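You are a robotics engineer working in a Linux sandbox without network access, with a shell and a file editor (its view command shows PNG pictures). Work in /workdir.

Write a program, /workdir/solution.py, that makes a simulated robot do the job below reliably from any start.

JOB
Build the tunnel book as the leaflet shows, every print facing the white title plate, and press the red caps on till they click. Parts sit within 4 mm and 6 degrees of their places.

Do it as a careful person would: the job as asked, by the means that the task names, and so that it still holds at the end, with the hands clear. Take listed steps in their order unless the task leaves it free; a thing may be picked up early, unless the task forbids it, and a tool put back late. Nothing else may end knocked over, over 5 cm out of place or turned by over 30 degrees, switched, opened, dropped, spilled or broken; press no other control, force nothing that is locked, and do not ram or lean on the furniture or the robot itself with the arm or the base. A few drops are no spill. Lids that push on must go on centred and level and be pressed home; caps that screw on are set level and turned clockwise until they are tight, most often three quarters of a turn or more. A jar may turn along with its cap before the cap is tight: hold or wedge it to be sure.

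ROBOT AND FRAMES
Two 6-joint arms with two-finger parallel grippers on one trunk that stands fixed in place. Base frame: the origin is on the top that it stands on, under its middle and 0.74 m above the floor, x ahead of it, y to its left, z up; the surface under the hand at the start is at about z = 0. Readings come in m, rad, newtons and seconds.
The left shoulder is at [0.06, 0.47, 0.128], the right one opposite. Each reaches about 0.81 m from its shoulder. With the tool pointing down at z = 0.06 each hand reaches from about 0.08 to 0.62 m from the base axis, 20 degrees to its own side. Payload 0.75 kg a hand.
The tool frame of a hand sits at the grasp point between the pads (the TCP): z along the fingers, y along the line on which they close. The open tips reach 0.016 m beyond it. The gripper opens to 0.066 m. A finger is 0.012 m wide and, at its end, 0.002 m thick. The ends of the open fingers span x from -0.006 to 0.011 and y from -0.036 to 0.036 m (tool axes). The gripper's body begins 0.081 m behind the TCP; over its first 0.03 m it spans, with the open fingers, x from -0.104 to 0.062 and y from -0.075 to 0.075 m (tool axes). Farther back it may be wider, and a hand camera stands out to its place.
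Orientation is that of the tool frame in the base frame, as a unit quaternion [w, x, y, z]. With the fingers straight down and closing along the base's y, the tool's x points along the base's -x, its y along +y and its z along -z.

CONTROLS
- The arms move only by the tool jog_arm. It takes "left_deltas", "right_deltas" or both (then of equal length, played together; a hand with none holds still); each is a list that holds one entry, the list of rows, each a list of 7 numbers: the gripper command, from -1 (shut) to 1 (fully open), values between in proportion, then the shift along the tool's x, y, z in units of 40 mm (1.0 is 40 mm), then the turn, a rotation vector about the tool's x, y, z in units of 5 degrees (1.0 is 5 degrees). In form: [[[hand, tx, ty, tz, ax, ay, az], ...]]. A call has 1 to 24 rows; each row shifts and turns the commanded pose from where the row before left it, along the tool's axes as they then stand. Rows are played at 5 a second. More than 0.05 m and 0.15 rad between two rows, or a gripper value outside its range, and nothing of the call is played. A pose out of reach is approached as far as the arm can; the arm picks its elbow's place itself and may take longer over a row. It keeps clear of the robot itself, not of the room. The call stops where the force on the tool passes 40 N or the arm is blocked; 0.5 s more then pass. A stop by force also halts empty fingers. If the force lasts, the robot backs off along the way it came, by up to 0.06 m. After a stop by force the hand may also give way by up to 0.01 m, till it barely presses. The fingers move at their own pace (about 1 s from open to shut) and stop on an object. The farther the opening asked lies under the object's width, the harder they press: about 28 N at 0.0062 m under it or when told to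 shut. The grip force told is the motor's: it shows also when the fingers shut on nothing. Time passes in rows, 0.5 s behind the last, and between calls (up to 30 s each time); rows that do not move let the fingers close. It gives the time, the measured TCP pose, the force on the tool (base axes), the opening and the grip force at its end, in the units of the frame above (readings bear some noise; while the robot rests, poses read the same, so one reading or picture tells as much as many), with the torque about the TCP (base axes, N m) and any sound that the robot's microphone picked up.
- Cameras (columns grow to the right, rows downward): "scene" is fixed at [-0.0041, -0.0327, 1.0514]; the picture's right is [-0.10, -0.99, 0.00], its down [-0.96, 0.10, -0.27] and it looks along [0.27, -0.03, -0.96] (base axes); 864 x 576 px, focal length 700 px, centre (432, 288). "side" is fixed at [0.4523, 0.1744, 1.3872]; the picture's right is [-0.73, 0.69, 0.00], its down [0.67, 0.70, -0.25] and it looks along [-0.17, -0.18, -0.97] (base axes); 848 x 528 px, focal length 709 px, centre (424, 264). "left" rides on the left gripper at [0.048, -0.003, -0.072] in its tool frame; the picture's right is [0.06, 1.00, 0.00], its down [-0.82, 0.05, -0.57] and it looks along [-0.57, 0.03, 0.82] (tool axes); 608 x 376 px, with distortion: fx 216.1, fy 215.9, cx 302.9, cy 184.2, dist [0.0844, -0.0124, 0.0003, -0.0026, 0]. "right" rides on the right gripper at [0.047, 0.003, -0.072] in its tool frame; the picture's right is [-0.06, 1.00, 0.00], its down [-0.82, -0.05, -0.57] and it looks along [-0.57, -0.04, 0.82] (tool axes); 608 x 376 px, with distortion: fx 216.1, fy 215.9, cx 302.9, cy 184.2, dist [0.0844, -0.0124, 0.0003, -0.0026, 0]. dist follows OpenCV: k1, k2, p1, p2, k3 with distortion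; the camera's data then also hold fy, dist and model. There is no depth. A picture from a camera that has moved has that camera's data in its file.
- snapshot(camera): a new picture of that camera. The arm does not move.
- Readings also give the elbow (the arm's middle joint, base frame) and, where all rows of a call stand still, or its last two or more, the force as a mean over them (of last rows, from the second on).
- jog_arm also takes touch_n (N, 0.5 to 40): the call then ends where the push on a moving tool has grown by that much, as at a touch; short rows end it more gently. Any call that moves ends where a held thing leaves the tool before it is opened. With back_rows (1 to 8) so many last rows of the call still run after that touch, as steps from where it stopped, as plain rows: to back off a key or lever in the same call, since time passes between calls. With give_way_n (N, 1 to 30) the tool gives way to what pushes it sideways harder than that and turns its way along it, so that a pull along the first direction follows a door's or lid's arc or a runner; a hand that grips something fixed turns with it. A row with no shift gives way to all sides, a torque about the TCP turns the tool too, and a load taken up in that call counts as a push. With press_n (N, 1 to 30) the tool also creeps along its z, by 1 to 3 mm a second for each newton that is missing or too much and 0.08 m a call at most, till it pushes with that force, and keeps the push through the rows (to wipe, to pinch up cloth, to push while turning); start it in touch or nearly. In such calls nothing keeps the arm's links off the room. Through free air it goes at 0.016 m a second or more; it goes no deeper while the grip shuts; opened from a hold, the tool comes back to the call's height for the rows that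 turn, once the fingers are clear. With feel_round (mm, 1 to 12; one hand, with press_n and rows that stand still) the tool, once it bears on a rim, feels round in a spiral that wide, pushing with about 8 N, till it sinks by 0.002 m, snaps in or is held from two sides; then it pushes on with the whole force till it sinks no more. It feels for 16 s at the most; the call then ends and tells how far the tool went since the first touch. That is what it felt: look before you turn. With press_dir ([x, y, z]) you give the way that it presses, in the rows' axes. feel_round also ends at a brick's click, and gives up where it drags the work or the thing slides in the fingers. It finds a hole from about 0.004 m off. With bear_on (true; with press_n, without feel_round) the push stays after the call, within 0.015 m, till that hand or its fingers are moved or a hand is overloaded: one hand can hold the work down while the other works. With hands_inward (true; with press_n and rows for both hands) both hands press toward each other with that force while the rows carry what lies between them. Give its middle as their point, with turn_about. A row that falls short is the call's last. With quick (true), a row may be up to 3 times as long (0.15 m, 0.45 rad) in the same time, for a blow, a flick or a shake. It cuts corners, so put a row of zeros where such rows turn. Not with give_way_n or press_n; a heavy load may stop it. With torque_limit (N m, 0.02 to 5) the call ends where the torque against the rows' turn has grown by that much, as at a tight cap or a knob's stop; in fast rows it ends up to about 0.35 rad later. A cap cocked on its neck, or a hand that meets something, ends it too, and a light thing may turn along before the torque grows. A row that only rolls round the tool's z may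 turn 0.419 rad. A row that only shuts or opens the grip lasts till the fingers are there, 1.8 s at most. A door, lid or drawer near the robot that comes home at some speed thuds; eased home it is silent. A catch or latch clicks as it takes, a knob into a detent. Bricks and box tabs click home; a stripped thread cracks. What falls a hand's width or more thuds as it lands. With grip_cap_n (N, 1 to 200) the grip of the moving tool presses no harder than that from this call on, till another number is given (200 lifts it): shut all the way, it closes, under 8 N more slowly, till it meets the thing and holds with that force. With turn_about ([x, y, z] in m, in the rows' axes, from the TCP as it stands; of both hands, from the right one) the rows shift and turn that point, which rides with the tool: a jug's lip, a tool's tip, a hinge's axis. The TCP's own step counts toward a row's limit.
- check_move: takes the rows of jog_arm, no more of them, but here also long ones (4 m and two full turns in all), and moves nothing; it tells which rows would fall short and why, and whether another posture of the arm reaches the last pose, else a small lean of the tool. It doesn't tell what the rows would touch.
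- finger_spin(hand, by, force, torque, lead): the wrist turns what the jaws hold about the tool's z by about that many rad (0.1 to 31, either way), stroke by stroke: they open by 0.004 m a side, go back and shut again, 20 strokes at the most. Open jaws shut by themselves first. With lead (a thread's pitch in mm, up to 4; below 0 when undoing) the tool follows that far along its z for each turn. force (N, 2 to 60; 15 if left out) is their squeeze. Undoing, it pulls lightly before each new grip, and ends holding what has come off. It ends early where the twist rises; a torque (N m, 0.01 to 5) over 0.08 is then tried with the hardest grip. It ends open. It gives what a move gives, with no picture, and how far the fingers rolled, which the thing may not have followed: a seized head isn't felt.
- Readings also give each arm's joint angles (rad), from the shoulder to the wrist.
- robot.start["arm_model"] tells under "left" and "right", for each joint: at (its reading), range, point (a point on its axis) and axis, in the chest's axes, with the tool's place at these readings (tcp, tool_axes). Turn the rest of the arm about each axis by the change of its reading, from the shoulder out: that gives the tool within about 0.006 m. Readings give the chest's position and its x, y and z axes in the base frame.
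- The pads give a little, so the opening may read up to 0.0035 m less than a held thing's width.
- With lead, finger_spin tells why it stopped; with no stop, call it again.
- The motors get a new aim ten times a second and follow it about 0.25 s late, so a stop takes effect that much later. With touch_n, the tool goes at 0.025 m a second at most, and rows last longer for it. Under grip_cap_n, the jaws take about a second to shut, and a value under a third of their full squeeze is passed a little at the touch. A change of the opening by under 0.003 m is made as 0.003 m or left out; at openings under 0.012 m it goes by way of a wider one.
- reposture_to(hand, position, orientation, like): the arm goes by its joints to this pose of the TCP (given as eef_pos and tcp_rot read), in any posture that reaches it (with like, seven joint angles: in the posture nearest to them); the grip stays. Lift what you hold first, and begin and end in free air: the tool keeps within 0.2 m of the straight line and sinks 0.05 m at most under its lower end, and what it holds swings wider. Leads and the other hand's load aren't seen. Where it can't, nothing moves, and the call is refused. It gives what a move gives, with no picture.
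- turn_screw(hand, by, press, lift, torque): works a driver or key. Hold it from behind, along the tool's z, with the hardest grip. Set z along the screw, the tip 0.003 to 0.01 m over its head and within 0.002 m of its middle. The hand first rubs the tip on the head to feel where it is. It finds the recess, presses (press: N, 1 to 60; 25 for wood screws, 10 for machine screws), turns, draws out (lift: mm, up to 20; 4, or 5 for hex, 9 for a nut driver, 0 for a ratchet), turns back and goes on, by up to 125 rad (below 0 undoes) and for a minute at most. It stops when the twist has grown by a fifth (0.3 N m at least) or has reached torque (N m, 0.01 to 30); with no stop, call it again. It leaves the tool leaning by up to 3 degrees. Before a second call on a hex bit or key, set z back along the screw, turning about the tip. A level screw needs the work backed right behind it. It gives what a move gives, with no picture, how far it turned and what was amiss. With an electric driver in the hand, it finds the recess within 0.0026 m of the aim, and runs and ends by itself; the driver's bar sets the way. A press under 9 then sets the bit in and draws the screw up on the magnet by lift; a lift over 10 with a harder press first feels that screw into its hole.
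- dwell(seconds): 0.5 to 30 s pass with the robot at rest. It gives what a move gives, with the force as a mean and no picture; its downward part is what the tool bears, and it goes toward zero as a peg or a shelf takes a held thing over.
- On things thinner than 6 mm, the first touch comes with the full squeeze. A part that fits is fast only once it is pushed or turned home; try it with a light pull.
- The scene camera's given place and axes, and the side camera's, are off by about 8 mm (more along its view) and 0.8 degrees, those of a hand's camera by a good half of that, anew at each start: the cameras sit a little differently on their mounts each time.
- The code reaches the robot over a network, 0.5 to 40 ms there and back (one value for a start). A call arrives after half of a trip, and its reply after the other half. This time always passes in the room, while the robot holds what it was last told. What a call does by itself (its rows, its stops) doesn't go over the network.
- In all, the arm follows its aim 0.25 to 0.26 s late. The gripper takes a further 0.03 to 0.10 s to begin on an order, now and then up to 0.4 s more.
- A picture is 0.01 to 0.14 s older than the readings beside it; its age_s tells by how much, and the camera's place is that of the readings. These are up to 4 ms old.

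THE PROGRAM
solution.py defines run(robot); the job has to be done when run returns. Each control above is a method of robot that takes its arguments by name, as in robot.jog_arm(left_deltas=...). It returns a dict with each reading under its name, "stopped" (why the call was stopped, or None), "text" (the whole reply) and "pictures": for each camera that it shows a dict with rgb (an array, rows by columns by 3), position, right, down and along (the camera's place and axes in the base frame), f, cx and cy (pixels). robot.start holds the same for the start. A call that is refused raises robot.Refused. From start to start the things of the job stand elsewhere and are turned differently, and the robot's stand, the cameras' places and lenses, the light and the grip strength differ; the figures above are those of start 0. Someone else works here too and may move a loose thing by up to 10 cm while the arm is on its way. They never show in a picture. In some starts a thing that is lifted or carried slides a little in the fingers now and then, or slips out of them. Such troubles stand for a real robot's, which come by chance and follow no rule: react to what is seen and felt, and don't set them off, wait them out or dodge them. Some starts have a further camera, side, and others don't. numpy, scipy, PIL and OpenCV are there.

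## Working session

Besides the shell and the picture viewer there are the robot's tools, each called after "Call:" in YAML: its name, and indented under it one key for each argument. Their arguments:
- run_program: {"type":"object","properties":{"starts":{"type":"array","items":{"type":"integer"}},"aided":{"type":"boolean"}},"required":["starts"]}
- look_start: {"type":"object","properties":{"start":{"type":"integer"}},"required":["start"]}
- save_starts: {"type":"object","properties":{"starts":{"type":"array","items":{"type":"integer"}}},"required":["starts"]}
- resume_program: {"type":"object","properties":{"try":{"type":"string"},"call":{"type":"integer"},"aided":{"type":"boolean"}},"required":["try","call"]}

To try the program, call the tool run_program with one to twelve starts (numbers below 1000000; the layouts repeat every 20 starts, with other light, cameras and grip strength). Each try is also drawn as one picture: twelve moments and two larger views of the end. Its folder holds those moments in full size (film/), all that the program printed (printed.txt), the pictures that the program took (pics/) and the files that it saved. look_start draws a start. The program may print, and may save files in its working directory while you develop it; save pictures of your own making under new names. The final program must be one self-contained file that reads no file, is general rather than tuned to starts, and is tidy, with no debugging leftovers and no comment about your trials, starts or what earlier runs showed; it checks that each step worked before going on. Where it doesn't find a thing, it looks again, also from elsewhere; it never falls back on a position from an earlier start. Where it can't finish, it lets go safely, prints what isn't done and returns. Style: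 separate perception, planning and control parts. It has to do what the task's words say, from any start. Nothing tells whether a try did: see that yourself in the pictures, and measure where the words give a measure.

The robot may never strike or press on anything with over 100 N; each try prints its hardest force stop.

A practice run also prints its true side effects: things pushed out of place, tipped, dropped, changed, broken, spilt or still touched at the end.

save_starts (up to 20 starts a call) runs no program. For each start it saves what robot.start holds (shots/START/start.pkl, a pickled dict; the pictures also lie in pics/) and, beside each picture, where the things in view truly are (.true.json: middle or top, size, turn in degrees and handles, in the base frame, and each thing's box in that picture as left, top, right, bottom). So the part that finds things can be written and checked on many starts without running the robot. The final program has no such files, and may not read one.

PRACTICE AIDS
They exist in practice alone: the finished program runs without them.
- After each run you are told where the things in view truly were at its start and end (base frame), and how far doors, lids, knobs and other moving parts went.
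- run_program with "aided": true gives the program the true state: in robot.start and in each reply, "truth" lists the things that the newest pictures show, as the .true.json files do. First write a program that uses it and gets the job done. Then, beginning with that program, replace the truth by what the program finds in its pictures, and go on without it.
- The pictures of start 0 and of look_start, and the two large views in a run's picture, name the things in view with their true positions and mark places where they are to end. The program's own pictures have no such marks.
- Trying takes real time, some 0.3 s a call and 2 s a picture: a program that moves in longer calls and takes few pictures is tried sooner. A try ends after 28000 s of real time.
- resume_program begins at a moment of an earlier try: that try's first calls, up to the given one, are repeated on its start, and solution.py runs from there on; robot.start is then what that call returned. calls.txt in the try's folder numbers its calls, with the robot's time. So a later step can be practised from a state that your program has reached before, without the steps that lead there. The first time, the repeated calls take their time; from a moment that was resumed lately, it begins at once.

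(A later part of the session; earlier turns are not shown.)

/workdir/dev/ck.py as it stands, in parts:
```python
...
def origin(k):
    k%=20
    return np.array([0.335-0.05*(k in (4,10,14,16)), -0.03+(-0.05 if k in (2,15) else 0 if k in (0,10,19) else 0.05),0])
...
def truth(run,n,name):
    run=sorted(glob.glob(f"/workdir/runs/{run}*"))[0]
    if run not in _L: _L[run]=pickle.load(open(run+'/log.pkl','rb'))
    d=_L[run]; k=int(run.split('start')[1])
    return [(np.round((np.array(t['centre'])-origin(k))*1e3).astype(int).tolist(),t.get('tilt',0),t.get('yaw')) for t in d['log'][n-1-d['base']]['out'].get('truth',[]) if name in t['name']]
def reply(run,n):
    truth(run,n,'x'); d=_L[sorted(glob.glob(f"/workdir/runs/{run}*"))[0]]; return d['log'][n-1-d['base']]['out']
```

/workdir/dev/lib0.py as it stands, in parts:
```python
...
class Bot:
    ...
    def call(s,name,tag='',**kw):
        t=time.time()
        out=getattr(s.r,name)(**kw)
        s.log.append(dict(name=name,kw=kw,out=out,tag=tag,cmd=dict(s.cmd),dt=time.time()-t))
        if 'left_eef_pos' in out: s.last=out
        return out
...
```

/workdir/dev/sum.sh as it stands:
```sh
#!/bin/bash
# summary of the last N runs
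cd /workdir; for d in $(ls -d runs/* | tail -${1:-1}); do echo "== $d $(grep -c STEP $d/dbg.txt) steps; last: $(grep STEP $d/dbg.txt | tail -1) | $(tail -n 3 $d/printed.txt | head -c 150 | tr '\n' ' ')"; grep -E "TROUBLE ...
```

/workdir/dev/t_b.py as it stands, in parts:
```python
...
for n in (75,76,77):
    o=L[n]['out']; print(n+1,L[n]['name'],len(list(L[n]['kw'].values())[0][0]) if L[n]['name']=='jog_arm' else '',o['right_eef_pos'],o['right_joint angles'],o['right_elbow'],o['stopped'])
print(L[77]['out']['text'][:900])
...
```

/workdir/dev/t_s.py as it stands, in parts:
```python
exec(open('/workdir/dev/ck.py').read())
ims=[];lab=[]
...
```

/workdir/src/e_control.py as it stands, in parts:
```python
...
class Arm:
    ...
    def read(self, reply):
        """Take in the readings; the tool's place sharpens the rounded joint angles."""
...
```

```bash
cd /workdir && cat src/e_control.py; dev/sum.sh 12 10
```

```text
# ======================================================================================
# Control: one arm, steered by its joints through the friction of its motors
# ======================================================================================

class Trouble(Exception):
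    """A step didn't go as it should."""


class Arm:
    """Moves one arm to true poses in the kit frame, works its gripper and takes its pictures."""

    ROW_SHIFT, ROW_TURN, MAX_ROWS = 0.04, np.radians(5), 24
    STIFFNESS = np.array([120.0, 125.0, 190.0, 12.0, 25.0, 15.0])
    PAD_GIVE = 0.0013

    def __init__(self, robot, side):
        self.robot, self.side = robot, side
        self.chain = Chain(robot.start, side)
        self.load = self.held = None
        self.read(robot.start)
        picture = robot.start["pictures"].get(side) or robot.snapshot(camera=side)["pictures"][side]
        axes = np.array([picture["right"], picture["down"], picture["along"]]).T
        mount = self.chain.pose(self.q).inverse() @ Pose(picture["position"], nearest_rotation(axes))
        self.calibration = Calibration(self.chain, mount)
        self.aim = self.q.copy()
        self.offset = np.zeros(6)
        self.grip = 1.0

    def read(self, reply):
        """Take in the readings; the tool's place sharpens the rounded joint angles."""
        q = np.array(reply[self.side + "_joint angles"])[Chain.USED]
        tool, jacobian = self.chain.jacobian(q)
        rows = jacobian[:3]
        miss = np.array(reply[self.side + "_eef_pos"]) - tool.p
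        self.q = q + rows.T @ np.linalg.solve(rows @ rows.T + 0.03 * np.eye(3), miss)
        self.opening = reply[self.side + "_opening"]
        self.force = np.array(reply[self.side + "_ft_force"])
        if self.load and re.search("heard: .*(snap|click)", reply["text"]):
            self.load.snapped = True

    @property
    def tool(self):
        return self.calibration.tool(self.q)

    @property
    def shoulder(self):
        return self.calibration.kit().inverse()(self.chain.points[0])

    def shape(self):
        """Points on the hand and on what it carries, in the tool's frame."""
        points = hand_points(self.opening)
        return np.r_[points, self.held(self.load.points())] if self.load else points

    def holds(self, kind):
        return max(0.0005, WIDTHS[kind] - 0.0038) < self.opening < WIDTHS[kind] + 0.002

    def check_load(self):
        if not self.holds(self.load.kind):
            raise Trouble(f"a {self.load.kind} slipped out")

    def leverage(self, q):
        """The lever (m) with which the weights of wrist and hand bear on the shoulder."""
        tool, points, axes = self.chain.frames(q)
        return np.cross(points[4] + tool((0, 0, -0.11)) - 2 * points[1], -Z) @ axes[1]

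    def droop(self, q):
        """How far the joints come to rest from their aims, friction aside."""
        return self.offset + 1e-3 * np.array([0, 31 * self.leverage(q) - 5.5, 7, -2, 0, 0])

    def friction(self, q):
        """How far the joints trail their aims."""
        return 1e-3 * np.array([2.6, 5.5 + 15 * self.leverage(q), 8.2, 2.6, 4.1, 3.0])

    def synchronise(self):
        """Give the motors a known aim that holds the arm where it stands."""
        like = np.zeros(7)
        like[Chain.USED] = self.aim = self.q - self.droop(self.q)
        here = self.chain.pose(self.aim)
        x, y, z, w = Rotation.from_matrix(here.R).as_quat()
        try:
            self.read(self.robot.reposture_to(hand=self.side, position=here.p.tolist(), orientation=[w, x, y, z],
                                              like=like.tolist()))
        except self.robot.Refused as refusal:
            dbg('refused', refusal)
            return

    def play(self, aims):
        """Send the motors through these joint aims, one row each."""
        rows, last = [], self.chain.pose(self.aim)
        for aim in aims:
            step = last.step_to(self.chain.pose(aim))
            pieces = int(max(np.linalg.norm(step[:3]) / 0.048, np.linalg.norm(step[3:]) / 0.145)) + 1
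            for _ in range(pieces):
                shift, twist = step[:3] @ last.R / pieces, step[3:] @ last.R / pieces
                rows.append([self.grip, *(shift / self.ROW_SHIFT).tolist(), *(twist / self.ROW_TURN).tolist()])
                last = last.nudged(step / pieces)
        for first in range(0, len(rows), self.MAX_ROWS):
            reply = self.robot.jog_arm(**{self.side + "_deltas": [rows[first:first + self.MAX_ROWS]]})
            self.read(reply)
            if reply["stopped"] or "out of reach" in reply["text"]:
                self.synchronise()
                raise Trouble(f"the {self.side} arm stopped: {reply['stopped'] or 'out of reach'}")
        self.aim = np.array(aims[-1])

    def follow(self, path, free=True):
        """Drive the joints along a path, leading each by its friction. In free air, learn from the miss."""
        if not path or any(q is None for q in path):
            raise Trouble(f"the {self.side} arm has no way there")
        aims, reached, heading = [], self.q.copy(), np.zeros(6)
        for q in path:
            moving = np.abs(q - reached) > 1e-3
            heading[moving] = np.sign(q - reached)[moving]
            reached[moving] = q[moving]
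            aims.append(q - self.droop(q) + heading * self.friction(q))
        self.play(aims + aims[-1:] * (len(path) > 1))
        if free:
            self.offset += 0.5 * np.clip(self.q - path[-1], -0.015, 0.015)

    def slide(self, goal, pace=0.025, free=True):
        self.follow(tool_line(self.calibration, self.q, goal, pace), free)

    def guide(self, poses):
        """Lead the held part through these poses, in touch with the work."""
        self.follow([self.calibration.solve(pose @ self.held.inverse(), self.q) for pose in poses], False)

    def settle(self, goal, points, tolerance, tries=6):
        """Bring these points of the tool to where they are at the goal, within a tolerance along each axis."""
        for count in range(tries):
            if (np.abs(self.tool(points) - goal(points)) < tolerance).all():
                break
            self.follow([self.calibration.solve(goal, self.q)])
        dbg('    settled', count, ((self.tool(points) - goal(points)) * 1e3).ravel())

    def turn_for(self, joint, point, shift):
        """The turn of a single joint that moves a point of the tool along a shift by its length."""
        nudge = np.eye(6)[joint] * 1e-3
        return nudge * (shift @ shift) / (shift @ (self.calibration.tool(self.q + nudge)(point) - self.tool(point)))

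    def swing(self, point, shift):
        """Drag a point of the tool sideways by the shoulder's turn alone, so that it keeps its height."""
        sweep = self.turn_for(0, point, shift)
        self.play([self.aim + sweep * share + np.sign(sweep) * self.friction(self.q) for share in (0.25, 0.5, 0.75, 1)])

    def start_down(self, point, sweep=0.0):
        """Take up the shoulder's friction for a way down and a sweep; gives its turn for a millimetre of the way down."""
        down = self.turn_for(1, point, -0.001 * Z)
        ways = np.sign(down + sweep)
        aim = np.where(ways, self.q - self.droop(self.q) + ways * self.friction(self.q), self.aim)
        self.play([aim + down * k for k in (2, 4, 6)])
        return down

    def touch_down(self, point, lowest):
        """Lower a point of the tool by the shoulder alone until it bears on something; tells whether it does."""
        down = self.start_down(point)
        heights = [np.inf, np.inf, self.tool(point)[2]]
        while heights[-1] > lowest and heights[-3] - heights[-1] > 0.001:
            self.play([self.aim + 1.5 * down])
            heights.append(self.tool(point)[2])
            dbg('    down', self.tool(point) * 1e3)
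        return heights[-1] > lowest

    def tap(self, point, level, shift):
        """Tap a point of the tool on a surface, step by step along a shift, until it sinks in; tells whether it did.

        Only the shoulder's two joints move, so that the friction of the others doesn't scatter the taps.
        """
        sweep = self.turn_for(0, point, shift)
        down = self.start_down(point, sweep)
        low = self.aim + down * (1000 * (self.tool(point)[2] - level) + 5)
        high = low - 11 * down - 2 * np.sign(down) * self.friction(self.q)
        for share in np.arange(0, 1.01, 0.0008 / np.linalg.norm(shift)):
            self.play([aim + sweep * share for aim in (high, high, low - 6 * down, low - 3 * down, low)][2 * (share == 0):])
            dbg('    tap', self.tool(point) * 1e3)
            if self.tool(point)[2] < level - 0.0026:
                return True
        self.play([high + sweep] * 2)
        return False

    def press(self):
        """Push the load down ever harder by the shoulder, with the other joints held, until it snaps home."""
        q, trim = self.q, np.zeros(6)
        tool, jacobian = self.chain.jacobian(q)
        levers = -jacobian.T @ np.r_[Z, np.cross(tool.R @ self.held.p, Z)]
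        resting = q - self.droop(q) + np.clip(20 * levers, -1, 1) * self.friction(q)
        for force in np.arange(2.5, 33, 2.5):
            self.play([resting + levers * force / self.STIFFNESS + trim] * 2)
            dbg('  push', force, (self.tool.p - self.calibration.tool(q).p) * 1e3, self.force, (self.q - q) * 1e3, self.load.snapped)
            if self.load.snapped or np.linalg.norm(self.force) > 35:
                break
            trim += 0.8 * (q - self.q) * (1, 0, 1, 1, 1, 1)
        self.play([self.aim + (self.q - self.droop(self.q) - self.aim) * share for share in (0.5, 1, 1)])

    def set_opening(self, width):
        grip = float(np.clip(2 * width / OPEN - 1, -1, 1))
        if grip != self.grip:
            self.grip = grip
            self.play([self.aim])

    def look(self):
        picture = self.robot.snapshot(camera=self.side)["pictures"][self.side]
        view = View(picture, self.calibration.camera(self.q))
        self.blank_fingers(view)
        return view

    def blank_fingers(self, view):
        sections = self.tool(np.reshape(fingers(self.opening + self.PAD_GIVE * bool(self.load)), (2, -1, 10, 3)))
        view.blank_out([finger[k:k + 2].reshape(-1, 3) for finger in sections for k in range(11)], 2)
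== runs/037_start10 26 steps; last: [671 1219s] STEP 17  0 | Stopped: not all rails and caps were found. Not done: rail 1, rail 2, cap 1, cap 2, cap 3, cap 4, pressing the caps, clearing the hands 
[436 612s] TROUBLE the right arm stopped: stopped in row 9 (right hand): the held thing left the tool; the commanded pose is now t
[436 612s] LOST rail 0.00
[479 726s] TROUBLE not all rails and caps were found
[518 830s] TROUBLE not all rails and caps were found
[550 912s] TROUBLE not all rails and caps were found
[582 995s] TROUBLE not all rails and caps were found
[614 1078s] TROUBLE not all rails and caps were found
[646 1159s] TROUBLE not all rails and caps were found
[671 1219s] TROUBLE not all rails and caps were found
== runs/037_start11 34 steps; last: [655 938s] STEP 22  0 | Stopped: no cap can be brought to its seat. Not done: cap 4, pressing the caps, clearing the hands 
[92 160s] TROUBLE a cap isn't where it was
[248 383s] TROUBLE a card didn't enter its slot
[557 809s] TROUBLE a cap isn't where it was
[655 938s] TROUBLE no cap can be brought to its seat
[655 938s] TROUBLE no cap can be brought to its seat
[655 938s] TROUBLE no cap can be brought to its seat
[655 938s] TROUBLE no cap can be brought to its seat
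[655 938s] TROUBLE no cap can be brought to its seat
[655 938s] TROUBLE no cap can be brought to its seat
[655 938s] TROUBLE no cap can be brought to its seat
== runs/037_start12 30 steps; last: [458 668s] STEP 17  0 | Stopped: no rail can be brought to its seat. Not done: rail 1, rail 2, cap 1, cap 2, cap 3, cap 4, pressing the caps, clearing the hands 
[73 122s] TROUBLE a rail wasn't gripped
[75 124s] TROUBLE a rail isn't where it was
[363 556s] TROUBLE a pillar didn't enter its hole
[380 577s] TROUBLE a pillar didn't enter its hole
[458 668s] TROUBLE no rail can be brought to its seat
[458 668s] TROUBLE no rail can be brought to its seat
[458 668s] TROUBLE no rail can be brought to its seat
[458 668s] TROUBLE no rail can be brought to its seat
[458 668s] TROUBLE no rail can be brought to its seat
[458 668s] TROUBLE no rail can be brought to its seat
== runs/037_start13 28 steps; last: [651 927s] STEP 24 clearing the hands 0 | 
[173 258s] TROUBLE a card didn't enter its slot
[453 641s] TROUBLE a rail isn't where it was
[479 684s] TROUBLE a rail didn't go over its pins
== runs/037_start14 28 steps; last: [686 1055s] STEP 24 clearing the hands 0 | 
[359 586s] TROUBLE the right arm stopped: out of reach
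[376 609s] TROUBLE a pillar didn't enter its hole
[618 953s] TROUBLE a cap isn't where it was
== runs/037_start15 30 steps; last: [640 889s] STEP 24 clearing the hands 0 | 
[383 535s] TROUBLE a rail didn't go over its pins
[394 548s] TROUBLE a rail didn't go over its pins
[405 560s] TROUBLE a rail didn't go over its pins
[428 603s] TROUBLE the left arm stopped: stopped in row 1 (left hand): the held thing left the tool; the commanded pose is now the
[428 603s] LOST rail 0.00
[523 743s] TROUBLE the right arm has no way there
== runs/037_start16 15 steps; last: [198 397s] STEP 6  0 | Stopped: a cap isn't where it was. Not done: laying out rails and caps, the orange card, the purple card, the blue card, the teal card, the green card
[120 221s] TROUBLE a cap isn't where it was
[132 251s] TROUBLE a cap isn't where it was
[143 275s] TROUBLE a cap isn't where it was
[153 295s] TROUBLE a cap isn't where it was
[164 319s] TROUBLE a cap isn't where it was
[175 344s] TROUBLE a cap isn't where it was
[186 368s] TROUBLE a cap isn't where it was
[198 397s] TROUBLE a cap isn't where it was
== runs/037_start17 27 steps; last: [739 1095s] STEP 24 clearing the hands 0 | 
[557 830s] TROUBLE the right arm has no way there
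[637 961s] TROUBLE a cap didn't go over its pin
== runs/037_start18 31 steps; last: [612 900s] STEP 22  0 | Stopped: no cap can be brought to its seat. Not done: cap 4, pressing the caps, clearing the hands 
[612 900s] TROUBLE no cap can be brought to its seat
[612 900s] TROUBLE no cap can be brought to its seat
[612 900s] TROUBLE no cap can be brought to its seat
[612 900s] TROUBLE no cap can be brought to its seat
[612 900s] TROUBLE no cap can be brought to its seat
[612 900s] TROUBLE no cap can be brought to its seat
[612 900s] TROUBLE no cap can be brought to its seat
[612 900s] TROUBLE no cap can be brought to its seat
== runs/037_start4 29 steps; last: [671 1041s] STEP 18  0 | Stopped: not all rails and caps were found. Not done: rail 2, cap 1, cap 2, cap 3, cap 4, pressing the caps, clearing the hands 
[390 619s] TROUBLE a pillar didn't enter its hole
[538 826s] TROUBLE a rail didn't go over its pins
[580 881s] TROUBLE a rail didn't go over its pins
[589 893s] TROUBLE a rail didn't go over its pins
[603 909s] TROUBLE the right arm stopped: out of reach
[605 911s] TROUBLE a rail isn't where it was
[623 946s] TROUBLE not all rails and caps were found
[639 977s] TROUBLE not all rails and caps were found
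[655 1009s] TROUBLE not all rails and caps were found
[671 1041s] TROUBLE not all rails and caps were found
== runs/037_start7 27 steps; last: [693 962s] STEP 24 clearing the hands 0 | 
[657 927s] TROUBLE a cap didn't click
[679 948s] TROUBLE a cap didn't click
== runs/037_start9 29 steps; last: [789 1104s] STEP 24 clearing the hands 0 | 
[517 699s] TROUBLE a cap didn't go over its pin
[578 816s] TROUBLE a cap isn't where it was
[611 876s] TROUBLE the right arm has no way there
[774 1090s] TROUBLE a cap didn't click
```

```bash
cd /workdir && cat src/a_head.py src/c_parts.py
```

```text
"""Builds the tunnel book: six cards, four pillars, two rails and four caps.

All work is done in the kit frame: its origin lies on the table under the middle of the
slotted base, x points from the title plate to the back, y to the left and z up. Each arm
calibrates its joints and its hand camera against the kit and is steered in that frame.

Parts: geometry, perception, planning, control, and the job itself.
"""
import re
from collections import namedtuple
from functools import partial

import cv2
import numpy as np
from scipy.optimize import linear_sum_assignment
from scipy.spatial.transform import Rotation

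# ======================================================================================
# Geometry: the kit's dimensions (m), rigid transforms and the arm's chain
# ======================================================================================

BOARD = ((-0.140, -0.380, 0.0), (0.190, 0.380, 0.018))
FENCE = ((-0.095, -0.093, 0.018), (0.095, 0.093, 0.0255))
BASE = ((-0.086, -0.084, 0.018), (0.086, 0.084, 0.042))
HOLDER = ((-0.100, -0.165, 0.018), (0.120, -0.135, 0.036))
RACK = ((-0.105, 0.166, 0.018), (0.125, 0.294, 0.034))
PLATE = ((-0.081, -0.030), (-0.065, 0.030))
FLOOR_Z, SEAT_Z, BASE_Z = BOARD[1][2], 0.024, BASE[1][2]
SLOT_X = 0.055 - 0.022 * np.arange(6)
SLOT_HALF, SLOT_CHAMFER = (0.002, 0.0556), 0.0014
HOLES = [(0.072, 0.068), (-0.072, 0.068), (0.072, -0.068), (-0.072, -0.068)]
HOLE_RADIUS = 0.00705
RACK_X, RACK_Y = -0.09 + 0.04 * np.arange(6), 0.230
HOLDER_X, HOLDER_Y = -0.08 + 0.06 * np.arange(4), -0.150

CARD_HALF, CARD_HEIGHT = (0.0015, 0.055), 0.105
PILLAR_RADIUS, PILLAR_HEIGHT, PIN_RADIUS, PIN_TIP_RADIUS, PIN_TOP = 0.007, 0.106, 0.003, 0.0018, 0.123
RAIL_HALF, RAIL_HEIGHT, RAIL_HOLE_X, RAIL_HOLE_RADIUS = (0.086, 0.016), 0.009, 0.072, 0.004
CAP_RADIUS, CAP_WALL, CAP_HEIGHT, CAP_BORE = 0.0089, 0.0112, 0.017, 0.0033
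RAIL_Z = SEAT_Z + PILLAR_HEIGHT
CAP_Z = RAIL_Z + RAIL_HEIGHT

# Each part's own frame has its origin under its middle, and its axes as they lie in the finished book.
BLOCKS = {"card": ((-CARD_HALF[0], -CARD_HALF[1], 0), (*CARD_HALF, CARD_HEIGHT)),
          "pillar": ((-PILLAR_RADIUS, -PILLAR_RADIUS, 0), (PILLAR_RADIUS, PILLAR_RADIUS, PIN_TOP)),
          "rail": ((-RAIL_HALF[0], -RAIL_HALF[1], 0), (*RAIL_HALF, RAIL_HEIGHT)),
          "cap": ((-CAP_RADIUS, -CAP_RADIUS, 0), (CAP_RADIUS, CAP_RADIUS, CAP_HEIGHT))}

# The cards in the leaflet's order, from the back slot to the title plate; colours are relative to the board's grey.
PRINTS = {"orange": (1.70, 0.94, 0.38), "purple": (0.70, 0.47, 0.84), "blue": (0.60, 0.73, 1.20),
          "teal": (0.45, 0.88, 0.80), "green": (0.65, 0.95, 0.50), "black": (0.45, 0.40, 0.34)}

X, Y, Z = np.eye(3)


def unit(v):
    v = np.asarray(v, float)
    return v / np.maximum(np.linalg.norm(v, axis=-1, keepdims=True), 1e-12)


def turn(vector):
    """Rotation matrix of a rotation vector."""
    return cv2.Rodrigues(np.asarray(vector, float))[0]


def turn_vector(matrix):
    sine = np.array([matrix[2, 1] - matrix[1, 2], matrix[0, 2] - matrix[2, 0], matrix[1, 0] - matrix[0, 1]]) / 2
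    cosine = (np.trace(matrix) - 1) / 2
    if cosine < -0.99:
        return Rotation.from_matrix(matrix).as_rotvec()
    return sine / np.sinc(np.arctan2(np.sqrt(sine @ sine), cosine) / np.pi)


def nearest_rotation(matrix):
    u, _, vt = np.linalg.svd(matrix)
    return u @ vt


class Pose:
    """A rigid transform."""

    def __init__(self, p=(0, 0, 0), R=np.eye(3)):
        self.p, self.R = np.array(p, float), np.array(R, float)

    def __matmul__(self, other):
        return Pose(self.p + self.R @ other.p, self.R @ other.R)

    def __call__(self, points):
        return np.asarray(points, float) @ self.R.T + self.p

    def inverse(self):
        return Pose(-self.R.T @ self.p, self.R.T)

    def shifted(self, shift):
        return Pose(self.p + shift, self.R)

    def nudged(self, step):
        """Shifted by step[:3] and turned about its own origin by step[3:], in outer axes."""
        return Pose(self.p + step[:3], turn(step[3:]) @ self.R)

    def step_to(self, other):
        return np.r_[other.p - self.p, turn_vector(other.R @ self.R.T)]


def leaning(azimuth, lean):
    """Tool axes with the fingers leaning towards an azimuth, the camera on that side (degrees)."""
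    return turn(Z * np.radians(azimuth)) @ turn(-Y * np.radians(lean)) @ np.diag([1.0, -1.0, -1.0])


def heading(azimuth):
    return np.array([np.cos(np.radians(azimuth)), np.sin(np.radians(azimuth)), 0.0])


def floor_under(points):
    """The height of board or table under points."""
    points = np.asarray(points, float)[..., :2]
    return FLOOR_Z * ((points > BOARD[0][:2]) & (points < BOARD[1][:2])).all(-1)


class Chain:
    """The arm as its motors tell it, in the robot's base frame."""

    USED = [0, 1, 3, 4, 5, 6]

    def __init__(self, start, side):
        model = start["arm_model"][side]
        chest = Pose(start["chest position"], nearest_rotation(np.array(start["chest axes"]).T))
        self.zero = np.array(model["at"])[self.USED]
        self.low, self.high = np.array(model["range"])[self.USED].T
        self.points = chest(np.array(model["point"])[self.USED])
        self.axes = unit(np.array(model["axis"])[self.USED] @ chest.R.T)
        self.tool = chest @ Pose(model["tcp"], nearest_rotation(np.array(model["tool_axes"]).T))

    def frames(self, q):
        """The tool's pose, and a point and the axis of each joint."""
        R, t = np.eye(3), np.zeros(3)
        points, axes = np.empty((6, 3)), np.empty((6, 3))
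        for j in range(6):
            points[j], axes[j] = R @ self.points[j] + t, R @ self.axes[j]
            R = R @ turn(self.axes[j] * (q[j] - self.zero[j]))
            t = points[j] - R @ self.points[j]
        return Pose(t, R) @ self.tool, points, axes

    def pose(self, q):
        return self.frames(q)[0]

    def jacobian(self, q):
        tool, points, axes = self.frames(q)
        return tool, np.vstack([np.cross(axes, tool.p - points).T, axes.T])

    def usual_posture(self, target):
        """A first guess for a target: elbow up and wrist bent down."""
        q = np.array([self.zero[0], 0.2, 1.3, 0.0, 1.2, 0.0])
        now, wanted = (point - self.points[0] for point in (self.points[4], target((0, 0, -0.2))))
        q[0] += np.arctan2(np.cross(now, wanted) @ self.axes[0], now[:2] @ wanted[:2])
        roll = self.pose(q).R.T @ target.R
        q[5] = np.arctan2(roll[1, 0] - roll[0, 1], roll[0, 0] + roll[1, 1]) * np.sign(self.axes[5] @ self.tool.R[:, 2])
        return q

    def allows(self, q):
        """Whether a posture keeps away from the joints' ends, a stretched elbow and a straight wrist."""
        return (q > self.low + 0.04).all() and (q < self.high - 0.04).all() and q[2] > 0.3 and q[4] > 0.15

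    def solve(self, target, seed):
        """Joint angles near the seed that reach the target, or None."""
        q = np.array(seed, float)
        for _ in range(25):
            tool, jacobian = self.jacobian(q)
            miss = tool.step_to(target)
            if np.abs(miss).max() < 1e-6:
                q[5] = (q[5] + np.pi) % (2 * np.pi) - np.pi
                return q
            step = jacobian.T @ np.linalg.solve(jacobian @ jacobian.T + 1e-5 * np.eye(6), miss)
            q += step * min(1.0, 0.35 / np.abs(step).max())
        return None


# --------------------------------------------------------------------------------------
# The parts' outlines, each in its own frame
# --------------------------------------------------------------------------------------

PIN = revolved([(PIN_RADIUS, PILLAR_HEIGHT), (PIN_RADIUS, PIN_TOP - 0.003), (PIN_TIP_RADIUS, PIN_TOP)])
CAP = revolved([(CAP_RADIUS, 0)] + [(CAP_RADIUS * np.cos(a), CAP_WALL + (CAP_HEIGHT - CAP_WALL) * np.sin(a))
                                    for a in np.radians([0, 20, 40, 60, 80])])
SOLIDS = {"rail": corners(*BLOCKS["rail"]), "cap": CAP}


def card_outline(eye):
    parts = [silhouette(corners(*BLOCKS["card"]), eye, 70, ANY)]
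    if abs(eye[0]) < 0.01:
        ends = [np.array([0, s * CARD_HALF[1], CARD_HEIGHT]) for s in (-1, 1)]
        parts += [line(end - 0.0005 * X, end + 0.0005 * X, 3, Y, ANY) for end in ends]
    return join(parts)


def pillar_outline(eye):
    bearing, distance = np.arctan2(eye[1], eye[0]), np.hypot(eye[0], eye[1])
    parts = [arc(Z * PILLAR_HEIGHT, PILLAR_RADIUS, 24, -1, ANY, bearing, 1.5 * np.pi), silhouette(PIN, eye, 24, WARMTH)]
    if distance > 1.2 * PILLAR_RADIUS:
        parts.append(cylinder_sides(PILLAR_RADIUS, 0, PILLAR_HEIGHT, eye, 36, ANY))
        parts.append(arc(np.zeros(3), PILLAR_RADIUS, 20, -1, ANY, bearing, 2 * np.arccos(PILLAR_RADIUS / distance)))
    return join(parts)


def pin_outline(eye):
    """The part of a pin that stands above the rail."""
    return silhouette(np.maximum(PIN, (-1, -1, PILLAR_HEIGHT + RAIL_HEIGHT - 0.002)), eye, 30, WARMTH)


def rail_outline(eye):
    holes = [arc(np.array([s * RAIL_HOLE_X, 0, RAIL_HEIGHT]), RAIL_HOLE_RADIUS, 12, 1, ANY) for s in (-1, 1)]
    ends = [np.array([s * RAIL_HALF[0], 0, RAIL_HEIGHT * (s * eye[0] < RAIL_HALF[0])]) for s in (-1, 1)]
    return join([silhouette(corners(*BLOCKS["rail"]), eye, 70, ANY)] + holes
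                + [line(end - 0.013 * Y, end + 0.013 * Y, 6, X, ANY) for end in ends])


def cap_outline(eye):
    parts = [silhouette(CAP, eye, 48, REDNESS)]
    if unit(eye)[2] < -0.35:
        parts.append(arc(np.zeros(3), CAP_BORE, 16, 1, RED))
    return join(parts)


def base_outline(eye, slots, holes):
    parts = [arc(np.r_[hole, BASE_Z], HOLE_RADIUS, 20, 1, WARMTH) for hole in holes]
    parts += [line((*a, BASE_Z), (*b, BASE_Z), 5, -normal, BLUE) for a, b, normal in rectangle_sides(*PLATE)]
    for x in slots:
        for s in (-1, 1):
            lip = np.array([x + s * SLOT_HALF[0], 0, BASE_Z - SLOT_CHAMFER])
            parts.append(line(lip - 0.052 * Y, lip + 0.052 * Y, 8, s * X, WARMTH))
    return join(parts)


OUTLINES = {"card": card_outline, "pillar": pillar_outline, "rail": rail_outline, "cap": cap_outline}


# --------------------------------------------------------------------------------------
# Finding the parts
# --------------------------------------------------------------------------------------

def merit(fit):
    return fit.agreeing - 0.4 * fit.tried


def convincing(fit, share=0.6):
    return fit.agreeing >= max(15, share * fit.tried)


def board_grey(view, boxes):
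    """The colour of the grey board in a view, which tells the light and the camera's cast."""
    axes = np.linspace(BOARD[0][:2], BOARD[1][:2], 60)[1:-1].T
    points = np.stack(np.meshgrid(*axes, FLOOR_Z), -1).reshape(-1, 3)
    points = points[view.sees(points, boxes) & (gaps(points, boxes) > 0.004)]
    return np.median(view.colours(points), 0) if len(points) > 30 else np.full(3, view.smooth.mean())


def gaps(points, boxes):
    return np.min([(np.abs((points - pose.p) @ pose.R) - half).max(-1) for pose, half in boxes], 0)


def read_prints(view, boxes):
    """For each print, the rack's slot that holds it, and how far the worst colour is from its print."""
    patch = np.array([(-CARD_HALF[0], s * y, z) for s in (-1, 1)
                      for y in np.linspace(0.030, 0.048, 4) for z in np.linspace(0.085, 0.096, 4)])
    seen = np.array([np.median(view.colours(patch + (x, RACK_Y, FLOOR_Z)), 0) for x in RACK_X])
    ratios = np.log(np.maximum(seen, 1))[None] - np.log(board_grey(view, boxes) * list(PRINTS.values()))[:, None]
    ratios -= np.log(np.maximum(seen, 1)).mean() - np.log(board_grey(view, boxes) * list(PRINTS.values())).mean()
    distances = np.linalg.norm(ratios - 0.7 * ratios.mean(-1, keepdims=True), axis=-1)
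    prints, slots = linear_sum_assignment(distances ** 2)
    return slots, distances[prints, slots].max()


class Floor:
    """What some views show on board and table, seen from above: how red and how brown each spot is."""

    CELL = 0.002
    LOW, HIGH = np.array([-0.34, -0.56]), np.array([0.30, 0.42])

    def __init__(self, views, boxes):
        axes = [np.arange(a, b, self.CELL) for a, b in zip(self.LOW, self.HIGH)]
        self.grid = np.stack(np.meshgrid(*axes, 0.0, indexing="ij"), -1)[:, :, 0]
        self.grid[..., 2] = floor_under(self.grid) + 0.008
        points = self.grid.reshape(-1, 3)
        free = np.flatnonzero(gaps(points, boxes) > 0.002)
        sums = np.zeros((len(points), 3))
        for view in views:
            cells = free[view.sees(points[free])]
            cells = cells[~hidden(view.pose.p, points[cells], boxes)]
            grey = board_grey(view, boxes)
            red, green, blue = (view.colours(points[cells]) * grey.mean() / grey).T
            tint, warmth = np.array([red + blue - 2 * green, red - green]) / (red + green + blue + 30)
            weight = unit(view.pose.p - points[cells])[:, 2] ** 4 / (view.pose.p[2] - points[cells, 2])
            sums[cells] += weight[:, None] * np.c_[np.ones(len(cells)), tint > 0.22, (tint > 0) & (tint < 0.22) & (warmth > 0.03)]
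        weights, red, brown = np.moveaxis(sums.reshape(self.grid.shape).astype(np.float32), -1, 0)
        self.seen = (weights > 0.2).astype(np.float32)
        self.red, self.brown = (self.seen * field / np.maximum(weights, 1e-6) for field in (red, brown))

    def caps(self):
        """The middles of the red spots of a cap's size."""
        disc = cv2.getStructuringElement(cv2.MORPH_ELLIPSE, (9, 9)).astype(np.float32)
        cover = cv2.GaussianBlur(cv2.filter2D(self.red, -1, disc / disc.sum()), (0, 0), 1)
        found = []
        while cover.max() > 0.4 and len(found) < 8:
            i, j = np.unravel_index(cover.argmax(), cover.shape)
            found.append(self.grid[i, j].copy())
            cv2.circle(cover, (int(j), int(i)), 8, 0, -1)
        return found

    def rails(self):
        """The poses of the brown bars of a rail's size, as if lying flat."""
        axis = np.arange(-50, 51) * self.CELL
        yaws = np.radians(np.arange(0, 180, 4))
        brown, found = self.brown.copy(), []
        while len(found) < 2:
            best = (0.45, None)
            for yaw in yaws:
                local = np.abs(np.stack(np.meshgrid(axis, axis, 0, indexing="ij"), -1)[:, :, 0] @ turn(Z * yaw))[..., :2]
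                inside, around = ((local < np.add(RAIL_HALF, margin)).all(-1) for margin in (0, 0.008))
                stencil = (inside - 0.4 * (around & ~inside)) / inside.sum()
                score = cv2.filter2D(brown, -1, stencil.astype(np.float32), borderType=cv2.BORDER_CONSTANT)
                i, j = np.unravel_index(score.argmax(), score.shape)
                if score[i, j] > best[0]:
                    best = score[i, j], Pose(self.grid[i, j] - 0.008 * Z, turn(Z * yaw))
            if best[1] is None:
                break
            found.append(best[1])
            brown[(np.abs((self.grid - best[1].p) @ best[1].R)[..., :2] < np.add(RAIL_HALF, 0.002)).all(-1)] = 0
        return found


def rail_rests(flat):
    """The ways a rail may rest at a place: flat, or tipped over an edge of the board."""
    rests = [Pose((*flat.p[:2], z), flat.R) for z in (0, FLOOR_Z) if z in floor_under(flat(0.3 * corners(*BLOCKS["rail"])))]
    for (a, _, normal) in rectangle_sides(*BOARD):
        hinge = Pose((*a, FLOOR_Z))
        level = Pose((*flat.p[:2], FLOOR_Z), flat.R)
        beyond = (level(corners(*BLOCKS["rail"])) - hinge.p) @ normal
        if beyond.mean() > -0.008 and beyond.min() < 0.005:
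            for scale in (0.8, 1.0, 1.25):
                tip = np.arcsin(min(0.7, scale * FLOOR_Z / beyond.max()))
                rests.append(Pose(hinge.p, turn(np.cross(Z, normal) * tip)) @ hinge.inverse() @ level)
    return rests


def see_rail(view, flat, boxes):
    """The pose of a loose rail in a close view, given roughly where it lies."""
    fits = []
    for rest in rail_rests(flat):
        steps = sweep((0.008, 0.008, 0, 0, 0, 0.1), [0.002] * 3 + [0.02] * 3)
        prior = trust((0.005, 0.005, 0.002), (0.06, 0.02, 0.1), rest.R)
        for start in search_thing([view], rail_outline, rest, rest, steps, 2, 2.5):
            fits.append(fit_thing([view], rail_outline, start, boxes, prior, (5, 3, 2, 1.5)))
    return max(fits, key=merit)


def cap_resting(middle, axis):
    """The pose of a cap with its middle above a place and its dome along an axis; its y axis is level."""
    across = unit(np.cross(Z, axis)) if abs(axis[2]) < 0.9 else Y
    height = floor_under(middle) + (CAP_RADIUS if abs(axis[2]) < 0.9 else CAP_HEIGHT / 2)
    return Pose(np.r_[middle[:2], height] - axis * CAP_HEIGHT / 2, np.c_[np.cross(across, axis), across, axis])


def see_cap(view, middle, boxes):
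    """The pose of a loose cap in a close view from above: upright, upside down, or on its side, level or nose down."""
    fits = []
    for axis in [Z, -Z] + [unit(heading(azimuth) - dip * Z) for azimuth in range(0, 360, 30) for dip in (0, 0.23)]:
        rest = cap_resting(middle, axis)
        frame = Pose(rest(Z * CAP_HEIGHT / 2))
        start, = search_thing([view], cap_outline, rest, frame, level_sweep(0.004, 0.001), 1, 2.5)
        prior = trust((0.003, 0.003, 0.0007), (0.01, 0.01, 0.3 if abs(axis[2]) < 0.9 else 0.01))
        fits.append(fit_thing([view], cap_outline, start, boxes, prior, (4, 3, 2, 1.5), start(Z * CAP_HEIGHT / 2)))
    return max(fits, key=merit)


def see_again(view, kind, pose, boxes):
    """The pose of a loose part that ought to lie within a few millimetres of where it was seen."""
    prior = trust((0.003, 0.003, 0.001), (0.01, 0.01, 0.02))
    starts = [pose] + search_thing([view], OUTLINES[kind], pose, Pose(pose.p), level_sweep(0.004, 0.001), 2)
    return max((fit_thing([view], OUTLINES[kind], start, boxes, prior, (4, 3, 2, 1.5)) for start in starts), key=merit)


def squared(held):
    """A pose in the hand, set midway between the pads and parallel to them."""
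    across = held.R[:, np.abs(held.R[1]).argmax()]
    return Pose(held.p * (1, 0, 1), turn(np.cross(across * np.sign(across[1]), Y)) @ held.R)


def see_in_hand(views, tool, kind, held, boxes, ground=None):
    """Where a gripped part is: it may have slid along the pads and turned between them, and a round one may rock.

    One camera tells a small part's distance badly. So a cap keeps the distance that it had,
    unless the part stands on a ground of known height.
    """
    outline_from, pinch, eye, foot = OUTLINES[kind], Pose(tool(Z * 0.008), tool.R), views[0].pose.p, tool(held.p)
    rock, swivel = 0.05 if kind == "pillar" else 0.02, 0.05 if kind == "cap" else 0.1
    prior = trust((0.003, 0.0006, 0.003), (rock, swivel, 0.01), tool.R)
    gauge, level = (Z, ground) if ground else (unit(foot - eye), foot @ unit(foot - eye))
    if ground or kind == "cap":
        rise = np.r_[gauge, np.cross(foot - pinch.p, gauge)] / 0.00005
        prior += np.outer(rise, rise)

    def fitted(start):
        if ground or kind == "cap":
            start = start.shifted((start.p - eye) * (level - start.p @ gauge) / ((start.p - eye) @ gauge))
        return fit_thing(views, outline_from, start, boxes, prior, (5, 3, 2, 1.5), pinch.p)

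    fits = [fitted(tool @ held), fitted(tool @ squared(held))]
    for scale, share in ((1, 0.85), (3, 0.7)):
        if convincing(max(fits, key=merit), share):
            break
        steps = scatter((0.002 * scale, 0.0004, 0.002 * scale, rock, 0.4 * swivel * scale, 0), 4000 * scale)
        starts = search_thing(views, outline_from, tool @ squared(held), pinch, steps, 4, 2)
        fits += [fit for fit in map(fitted, starts) if convincing(fit, 0.5 + 0.06 * scale)]
    return max(fits, key=merit)


def see_base(view, slots, holes, boxes):
    """Where the base, which has some play in its fence, stands in a view."""
    prior = trust((0.0012, 0.0012, 0.0004), (0.002, 0.002, 0.006))
    fit = fit_thing([view], lambda eye: base_outline(eye, slots, holes), Pose(), boxes, prior, (4, 3, 2, 1.5))
    return fit.pose if convincing(fit) else Pose()


def see_standing(view, part, outline_from, boxes):
    """Where a part stands in a slot or hole, in which it may lean a little."""
    foot = Pose(part.p + 0.009 * Z)
    prior = trust((0.001, 0.001, 0.002), (0.02, 0.02, 0.01))
    steps = sweep((0, 0, 0, 0.05, 0.05, 0), [0.007] * 6)
    return max((fit_thing([view], outline_from, start, boxes, prior, (3, 2, 1.5), foot.p)
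                for start in search_thing([view], outline_from, part, foot, steps, 2)), key=merit)


def see_pin(view, pillar, outline_from, boxes):
    """How a pillar stands in its hole, chiefly by its pin."""
    foot, steps = Pose(pillar.p), sweep((0, 0, 0, 0.06, 0.06, 0), [0.006] * 6)
    prior = trust((0.0015, 0.0015, 0.0003), (0.02, 0.02, 0.001))
    return max((fit_thing([view], outline_from, start, boxes, prior, (3, 2, 1.5))
                for start in search_thing([view], outline_from, pillar, foot, steps, 3)), key=merit)


def see_hole(view, hole, boxes):
    """The middle of an empty hole in the base's top, which may lie a little off its place."""
    rim = arc(np.zeros(3), HOLE_RADIUS, 30, 1, WARMTH)
    start, = search_thing([view], lambda eye: rim, Pose(hole), Pose(hole), level_sweep(0.003, 0.001), 1)
    fit = fit_thing([view], lambda eye: rim, start, boxes, trust((0.002, 0.002, 0.0002), 0.001), (3, 2, 1.5))
    dbg('  hole', fit.agreeing, fit.tried, (fit.pose.p - hole) * 1e3)
    return fit.pose.p if convincing(fit, 0.45) else hole
```

```bash
cd /workdir && awk '/STEP 17/{p=1} p' runs/037_start15/dbg.txt | grep -v CHECKPOINT | head -60 | cut -c1-170; echo ......; awk '/STEP 17/{p=1} p' runs/037_start10/dbg.txt | grep -v CHECKPOINT| head -24 | cut -c1-200
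```

```text
[359 499s] STEP 17 rail 1 0
[359 499s] allot rail [85. 85. 85. 85.]
[360 500s]   go right [   3.8 -272.2   77.2] 20
[363 507s]   before rail 63 78 [-0.4  0.5 -0.6  0.7 -7.8 -3.8]
[364 508s]     settled 0 [0.3 1.5 0.7]
[365 510s]     settled 0 [ 0.6  0.8 -0.1]
[366 511s]   gripped 30.90
[371 523s]   in hand 60 64 [ -1.4  -0.1   0.7   4.4 -10.1  -4.6] at [-93.1  36.7 178. ]
[371 523s]   pin 22 33 [ 0.   1.2 -0. ] [-72.6  70.1 147. ]
[373 526s]   in hand 62 65 [-0.5  0.  -0.2  1.4 -3.4 -0.5] at [ 51.3  36.  177.1]
[373 526s]   pin 30 37 [-1.1  0.5 -0. ] [ 71.2  69.  147. ]
[373 526s]   go right [ -2.1  69.8 183. ] 5
[380 532s]     settled 5 [ 0.5 -0.2 -1.7  0.5  0.2 -1.6]
[382 534s]   in hand 58 65 [ 0.4  0.   0.2 -0.2 -6.   1.1] at [  0.5  71.1 146.9]
[382 534s]   ends [ 1.2  1.8 16.2  1.2  1.2 17.7]
[383 535s] TROUBLE a rail didn't go over its pins
[383 535s] STEP 17 rail 1 1
[385 538s]   in hand 60 65 [-0.   0.1 -0.1  2.5  3.1  0.8] at [-93.5  39.3 176.4]
[385 538s]   pin 14 23 [-0.3  0.1 -0. ] [-72.9  70.2 147. ]
[387 539s]   in hand 61 65 [-0.  -0.1  0.1 -2.3 -2.4 -1.3] at [-97.4  30.2 176.5]
[387 539s]   pin 58 71 [-0.1 -0.1  0. ] [-72.7  70.  147.1]
[389 542s]   in hand 61 65 [ -0.1  -0.1  -3.   -5.3 -13.9   2.2] at [ 50.4  37.8 175.2]
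[389 542s]   pin 22 26 [-0.2 -0.3 -0. ] [ 71.   68.8 147. ]
[389 542s]   go right [ -2.1  69.6 185.8] 5
[391 545s]     settled 0 [ 0.5 -0.   0.6  0.5 -0.3 -0. ]
[393 547s]   in hand 60 65 [ 0.   0.2 -0.4  3.6 28.6  1.2] at [ -1.5  70.7 144.5]
[393 547s]   ends [-0.6  1.4 16.2 -0.6  1.3 12.9]
[394 548s] TROUBLE a rail didn't go over its pins
[394 548s] STEP 17 rail 1 2
[396 550s]   in hand 59 64 [0.4 0.  0.3 3.  6.1 0. ] at [-92.   38.9 176.9]
[396 550s]   pin 12 51 [ 4.7  6.  -0.4] [-68.   76.  146.7]
[398 552s]   in hand 58 64 [-0.   0.  -0.3  1.4  3.6  0.3] at [-98.1  30.7 176.8]
[398 552s]   pin 60 70 [-0.2  0.1  0. ] [-72.9  70.  147.1]
[400 554s]   in hand 61 64 [ -0.6  -0.2   0.6  -3.8 -14.7  -1.9] at [ 49.7  36.6 177.4]
[400 554s]   pin 28 34 [ 0.1 -0.  -0. ] [ 71.1  68.8 147. ]
[400 554s]   go right [ -2.5  69.6 185.5] 5
[402 557s]     settled 0 [0.5 0.  0.5 0.5 0.6 0.9]
[404 559s]   in hand 60 67 [ 0.1  0.1 -0.3 -3.8 52.1  2.4] at [ -0.6  70.1 142.8]
[404 559s]   ends [ 0.4  0.8 16.5  0.2  0.7  9.1]
[405 560s] TROUBLE a rail didn't go over its pins
[405 560s] STEP 17 rail 1 3
[406 560s]   in hand 60 65 [-0.1 -0.1  0.6  1.5 -7.9 -2.1] at [ -0.5  70.4 164. ]
[406 560s]   go right [-184.8  113.    60.7] 27
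[409 567s]   in hand 64 64 [-0.  -0.5  0.1  2.3 -0.   1.5] at [-184.5  111.9   40.9]
[410 569s]     settled 0 [0.5 0.4 0.6]
[416 585s]   go left [-151.6  112.   109. ] 12
[418 590s] inspect rail [-185.   110.5    5. ] -> [-184.4  110.6   -0.8] [ 0. -0.  1.] 99 106
[418 590s] allot rail [85.  82.4 85.  57.7]
[419 591s]   go left [-183.9  113.6   58.2] 19
[421 596s]   before rail 76 80 [ 0.2  0.8 -1.8  5.5 -2.8 -2.5]
[422 596s]     settled 0 [ 0.3  0.8 -0.2]
[423 598s]     settled 0 [-0.9  0.7  0.4]
[424 599s]   gripped 30.90
[428 603s] TROUBLE the left arm stopped: stopped in row 1 (left hand): the held thing left the tool; the commanded pose is now the measured one
[428 603s] STEP 17 rail 1 4
[428 603s] LOST rail 0.00
[429 604s]   go right [ -30. -300.  250.] 6
[431 606s]   locate right 68 94 [-1.2 -0.4 -0.7  1.7 -5.5 -0.6]
[431 606s]   go right [ -30. -140.  250.] 11
[433 609s]   locate right 105 127 [-0.4 -0.2 -0.3 -0.  -1.7  2.4]
......
[422 587s] STEP 17 rail 1 0
[422 587s] allot rail [85. 85. 85. 85.]
[423 588s]   go right [   7.2 -338.2   77.2] 22
[426 596s]   before rail 82 93 [ 0.7  0.4 -0.4  1.3 -1.   2.5]
[428 598s]     settled 1 [ 0.9 -1.3  0.2]
[430 600s]     settled 1 [-0.4 -0.1  0.3]
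[431 601s]   gripped 30.70
[436 612s] TROUBLE the right arm stopped: stopped in row 9 (right hand): the held thing left the tool; the commanded pose is now the measured one
[436 612s] STEP 17 rail 1 1
[436 612s] LOST rail 0.00
[437 614s]   go right [ -30. -300.  250.] 26
[441 625s]   locate right 69 95 [-1.9  2.1 -0.4 -6.5 -5.5 -1.1]
[441 625s]   go right [ -30. -140.  250.] 12
[443 628s]   locate right 103 126 [-0.5  0.6 -0.2 -1.6 -3.1  2.8]
[443 628s]   go right [ 154.4 -144.2   86.6] 19
[445 634s] inspect rail [ 122. -156.   18.] -> [ 114.6 -163.2   21.1] [0. 0. 1.] 35 100
[445 634s]   go right [  89.6 -167.8   86.6] 27
[448 641s] inspect rail [ 122. -156.   18.] -> [ 114.5 -163.    18.2] [0. 0. 1.] 32 101
[448 641s]   go right [ 120. -360.  250.] 36
[452 657s]   locate right 61 74 [ 0.2 -3.9 -3.6 12.9  0.6  1.4]
[452 657s]   go right [ 120. -160.  250.] 11
[454 660s]   locate right 84 102 [  0.5   3.2  -2.5 -11.1  -0.6  -1.1]
[454 660s]   go right [-140. -100.  250.] 13
[456 663s]   locate right 58 82 [ 2.  -0.8  0.1  3.5  9.7 -1.4]
```

```bash
cd /workdir && cat > /tmp/a.py <<'E'
exec(open('/workdir/dev/ck.py').read())
for run,ns in (('037_start10',(431,432,433,434,435,436,439)),('037_start15',(424,425,426,427,428,431))):
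    for n in ns:
        r=reply(run,n)
        print(run,n,round(r['time'],1),truth(run,n,'rail'),np.round((np.array(r['left_eef_pos' if '15' in run else 'right_eef_pos'])-origin(int(run[9:])))*1e3), r['left_opening'], r['right_opening'], r['left_grip_force'], r['right_grip_force'])
print(reply('037_start10',436)['text'][:900])
E
python3 /tmp/a.py; grep -h "left the tool" runs/*/dbg.txt | wc -l; grep -l "left the tool" runs/*/calls.txt runs/*/dbg.txt 2>/dev/null; ls runs/037_start10 | grep -v ck_ | head -20
```

```text
037_start10 431 600.8 [([71, -271, 23], 0, 105.0), ([0, -338, 23], 0, -90.0)] [   5. -336.   34.] 0.0256 0.0307 0.1 32.4
037_start10 432 602.3 [([71, -271, 23], 0, 105.0), ([0, -338, 47], 0, -90.0)] [   5. -336.   59.] 0.0256 0.0307 0.1 33.1
037_start10 433 603.0 [([71, -271, 23], 0, 105.0), ([0, -338, 63], 0, -90.0)] [   5. -336.   74.] 0.0256 0.0307 0.1 32.6
037_start10 434 608.6 [([71, -271, 23], 0, 105.0), ([87, -198, 188], 17, -6.0)] [  85. -191.  202.] 0.0256 0.0307 0.1 32.8
037_start10 435 611.2 [([71, -271, 23], 0, 105.0), ([108, -159, 41], 4, 24.0)] [ 89. -96. 205.] 0.0256 0.0 0.0 25.3
037_start10 436 611.9 [([71, -271, 23], 0, 105.0), ([108, -159, 41], 4, 24.0)] [ 89. -96. 204.] 0.0256 0.0 0.0 24.5
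037_start10 439 624.2 [([71, -271, 23], 0, 105.0), ([108, -159, 41], 4, 24.0)] [ -32. -300.  250.] 0.0256 0.0655 0.0 0.0
037_start15 424 598.8 [([-184, 110, 5], 0, -1.0), ([0, -338, 23], 0, -90.0)] [-184.  114.   14.] 0.0309 0.0439 32.5 0.0
037_start15 425 600.3 [([-184, 110, 28], 0, -1.0), ([0, -338, 23], 0, -90.0)] [-185.  113.   38.] 0.0309 0.0439 32.8 0.0
037_start15 426 601.0 [([-185, 109, 11], 5, -1.0), ([0, -338, 23], 0, -90.0)] [-184.  113.   53.] 0.032 0.0439 0.1 0.1
037_start15 427 602.4 [([-186, 110, 5], 0, -1.0), ([0, -338, 23], 0, -90.0)] [-185.  113.   61.] 0.0 0.0439 23.6 0.0
037_start15 428 603.1 [([-186, 110, 5], 0, -1.0), ([0, -338, 23], 0, -90.0)] [-186.  113.   61.] 0.0 0.0439 23.0 0.1
2
runs/037_start10/dbg.txt
runs/037_start15/dbg.txt
calls.txt
dbg.txt
film
film.png
im
log.pkl
pics
printed.txt
solution.py
views.pklTraceback (most recent call last):
  File "/tmp/a.py", line 5, in <module>
    print(run,n,round(r['time'],1),truth(run,n,'rail'),np.round((np.array(r['left_eef_pos' if '15' in run else 'right_eef_pos'])-origin(int(run[9:])))*1e3), r['left_opening'], r['right_opening'], r['left_grip_force'], r['right_grip_force'])
                      ~^^^^^^^^
KeyError: 'time'
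```

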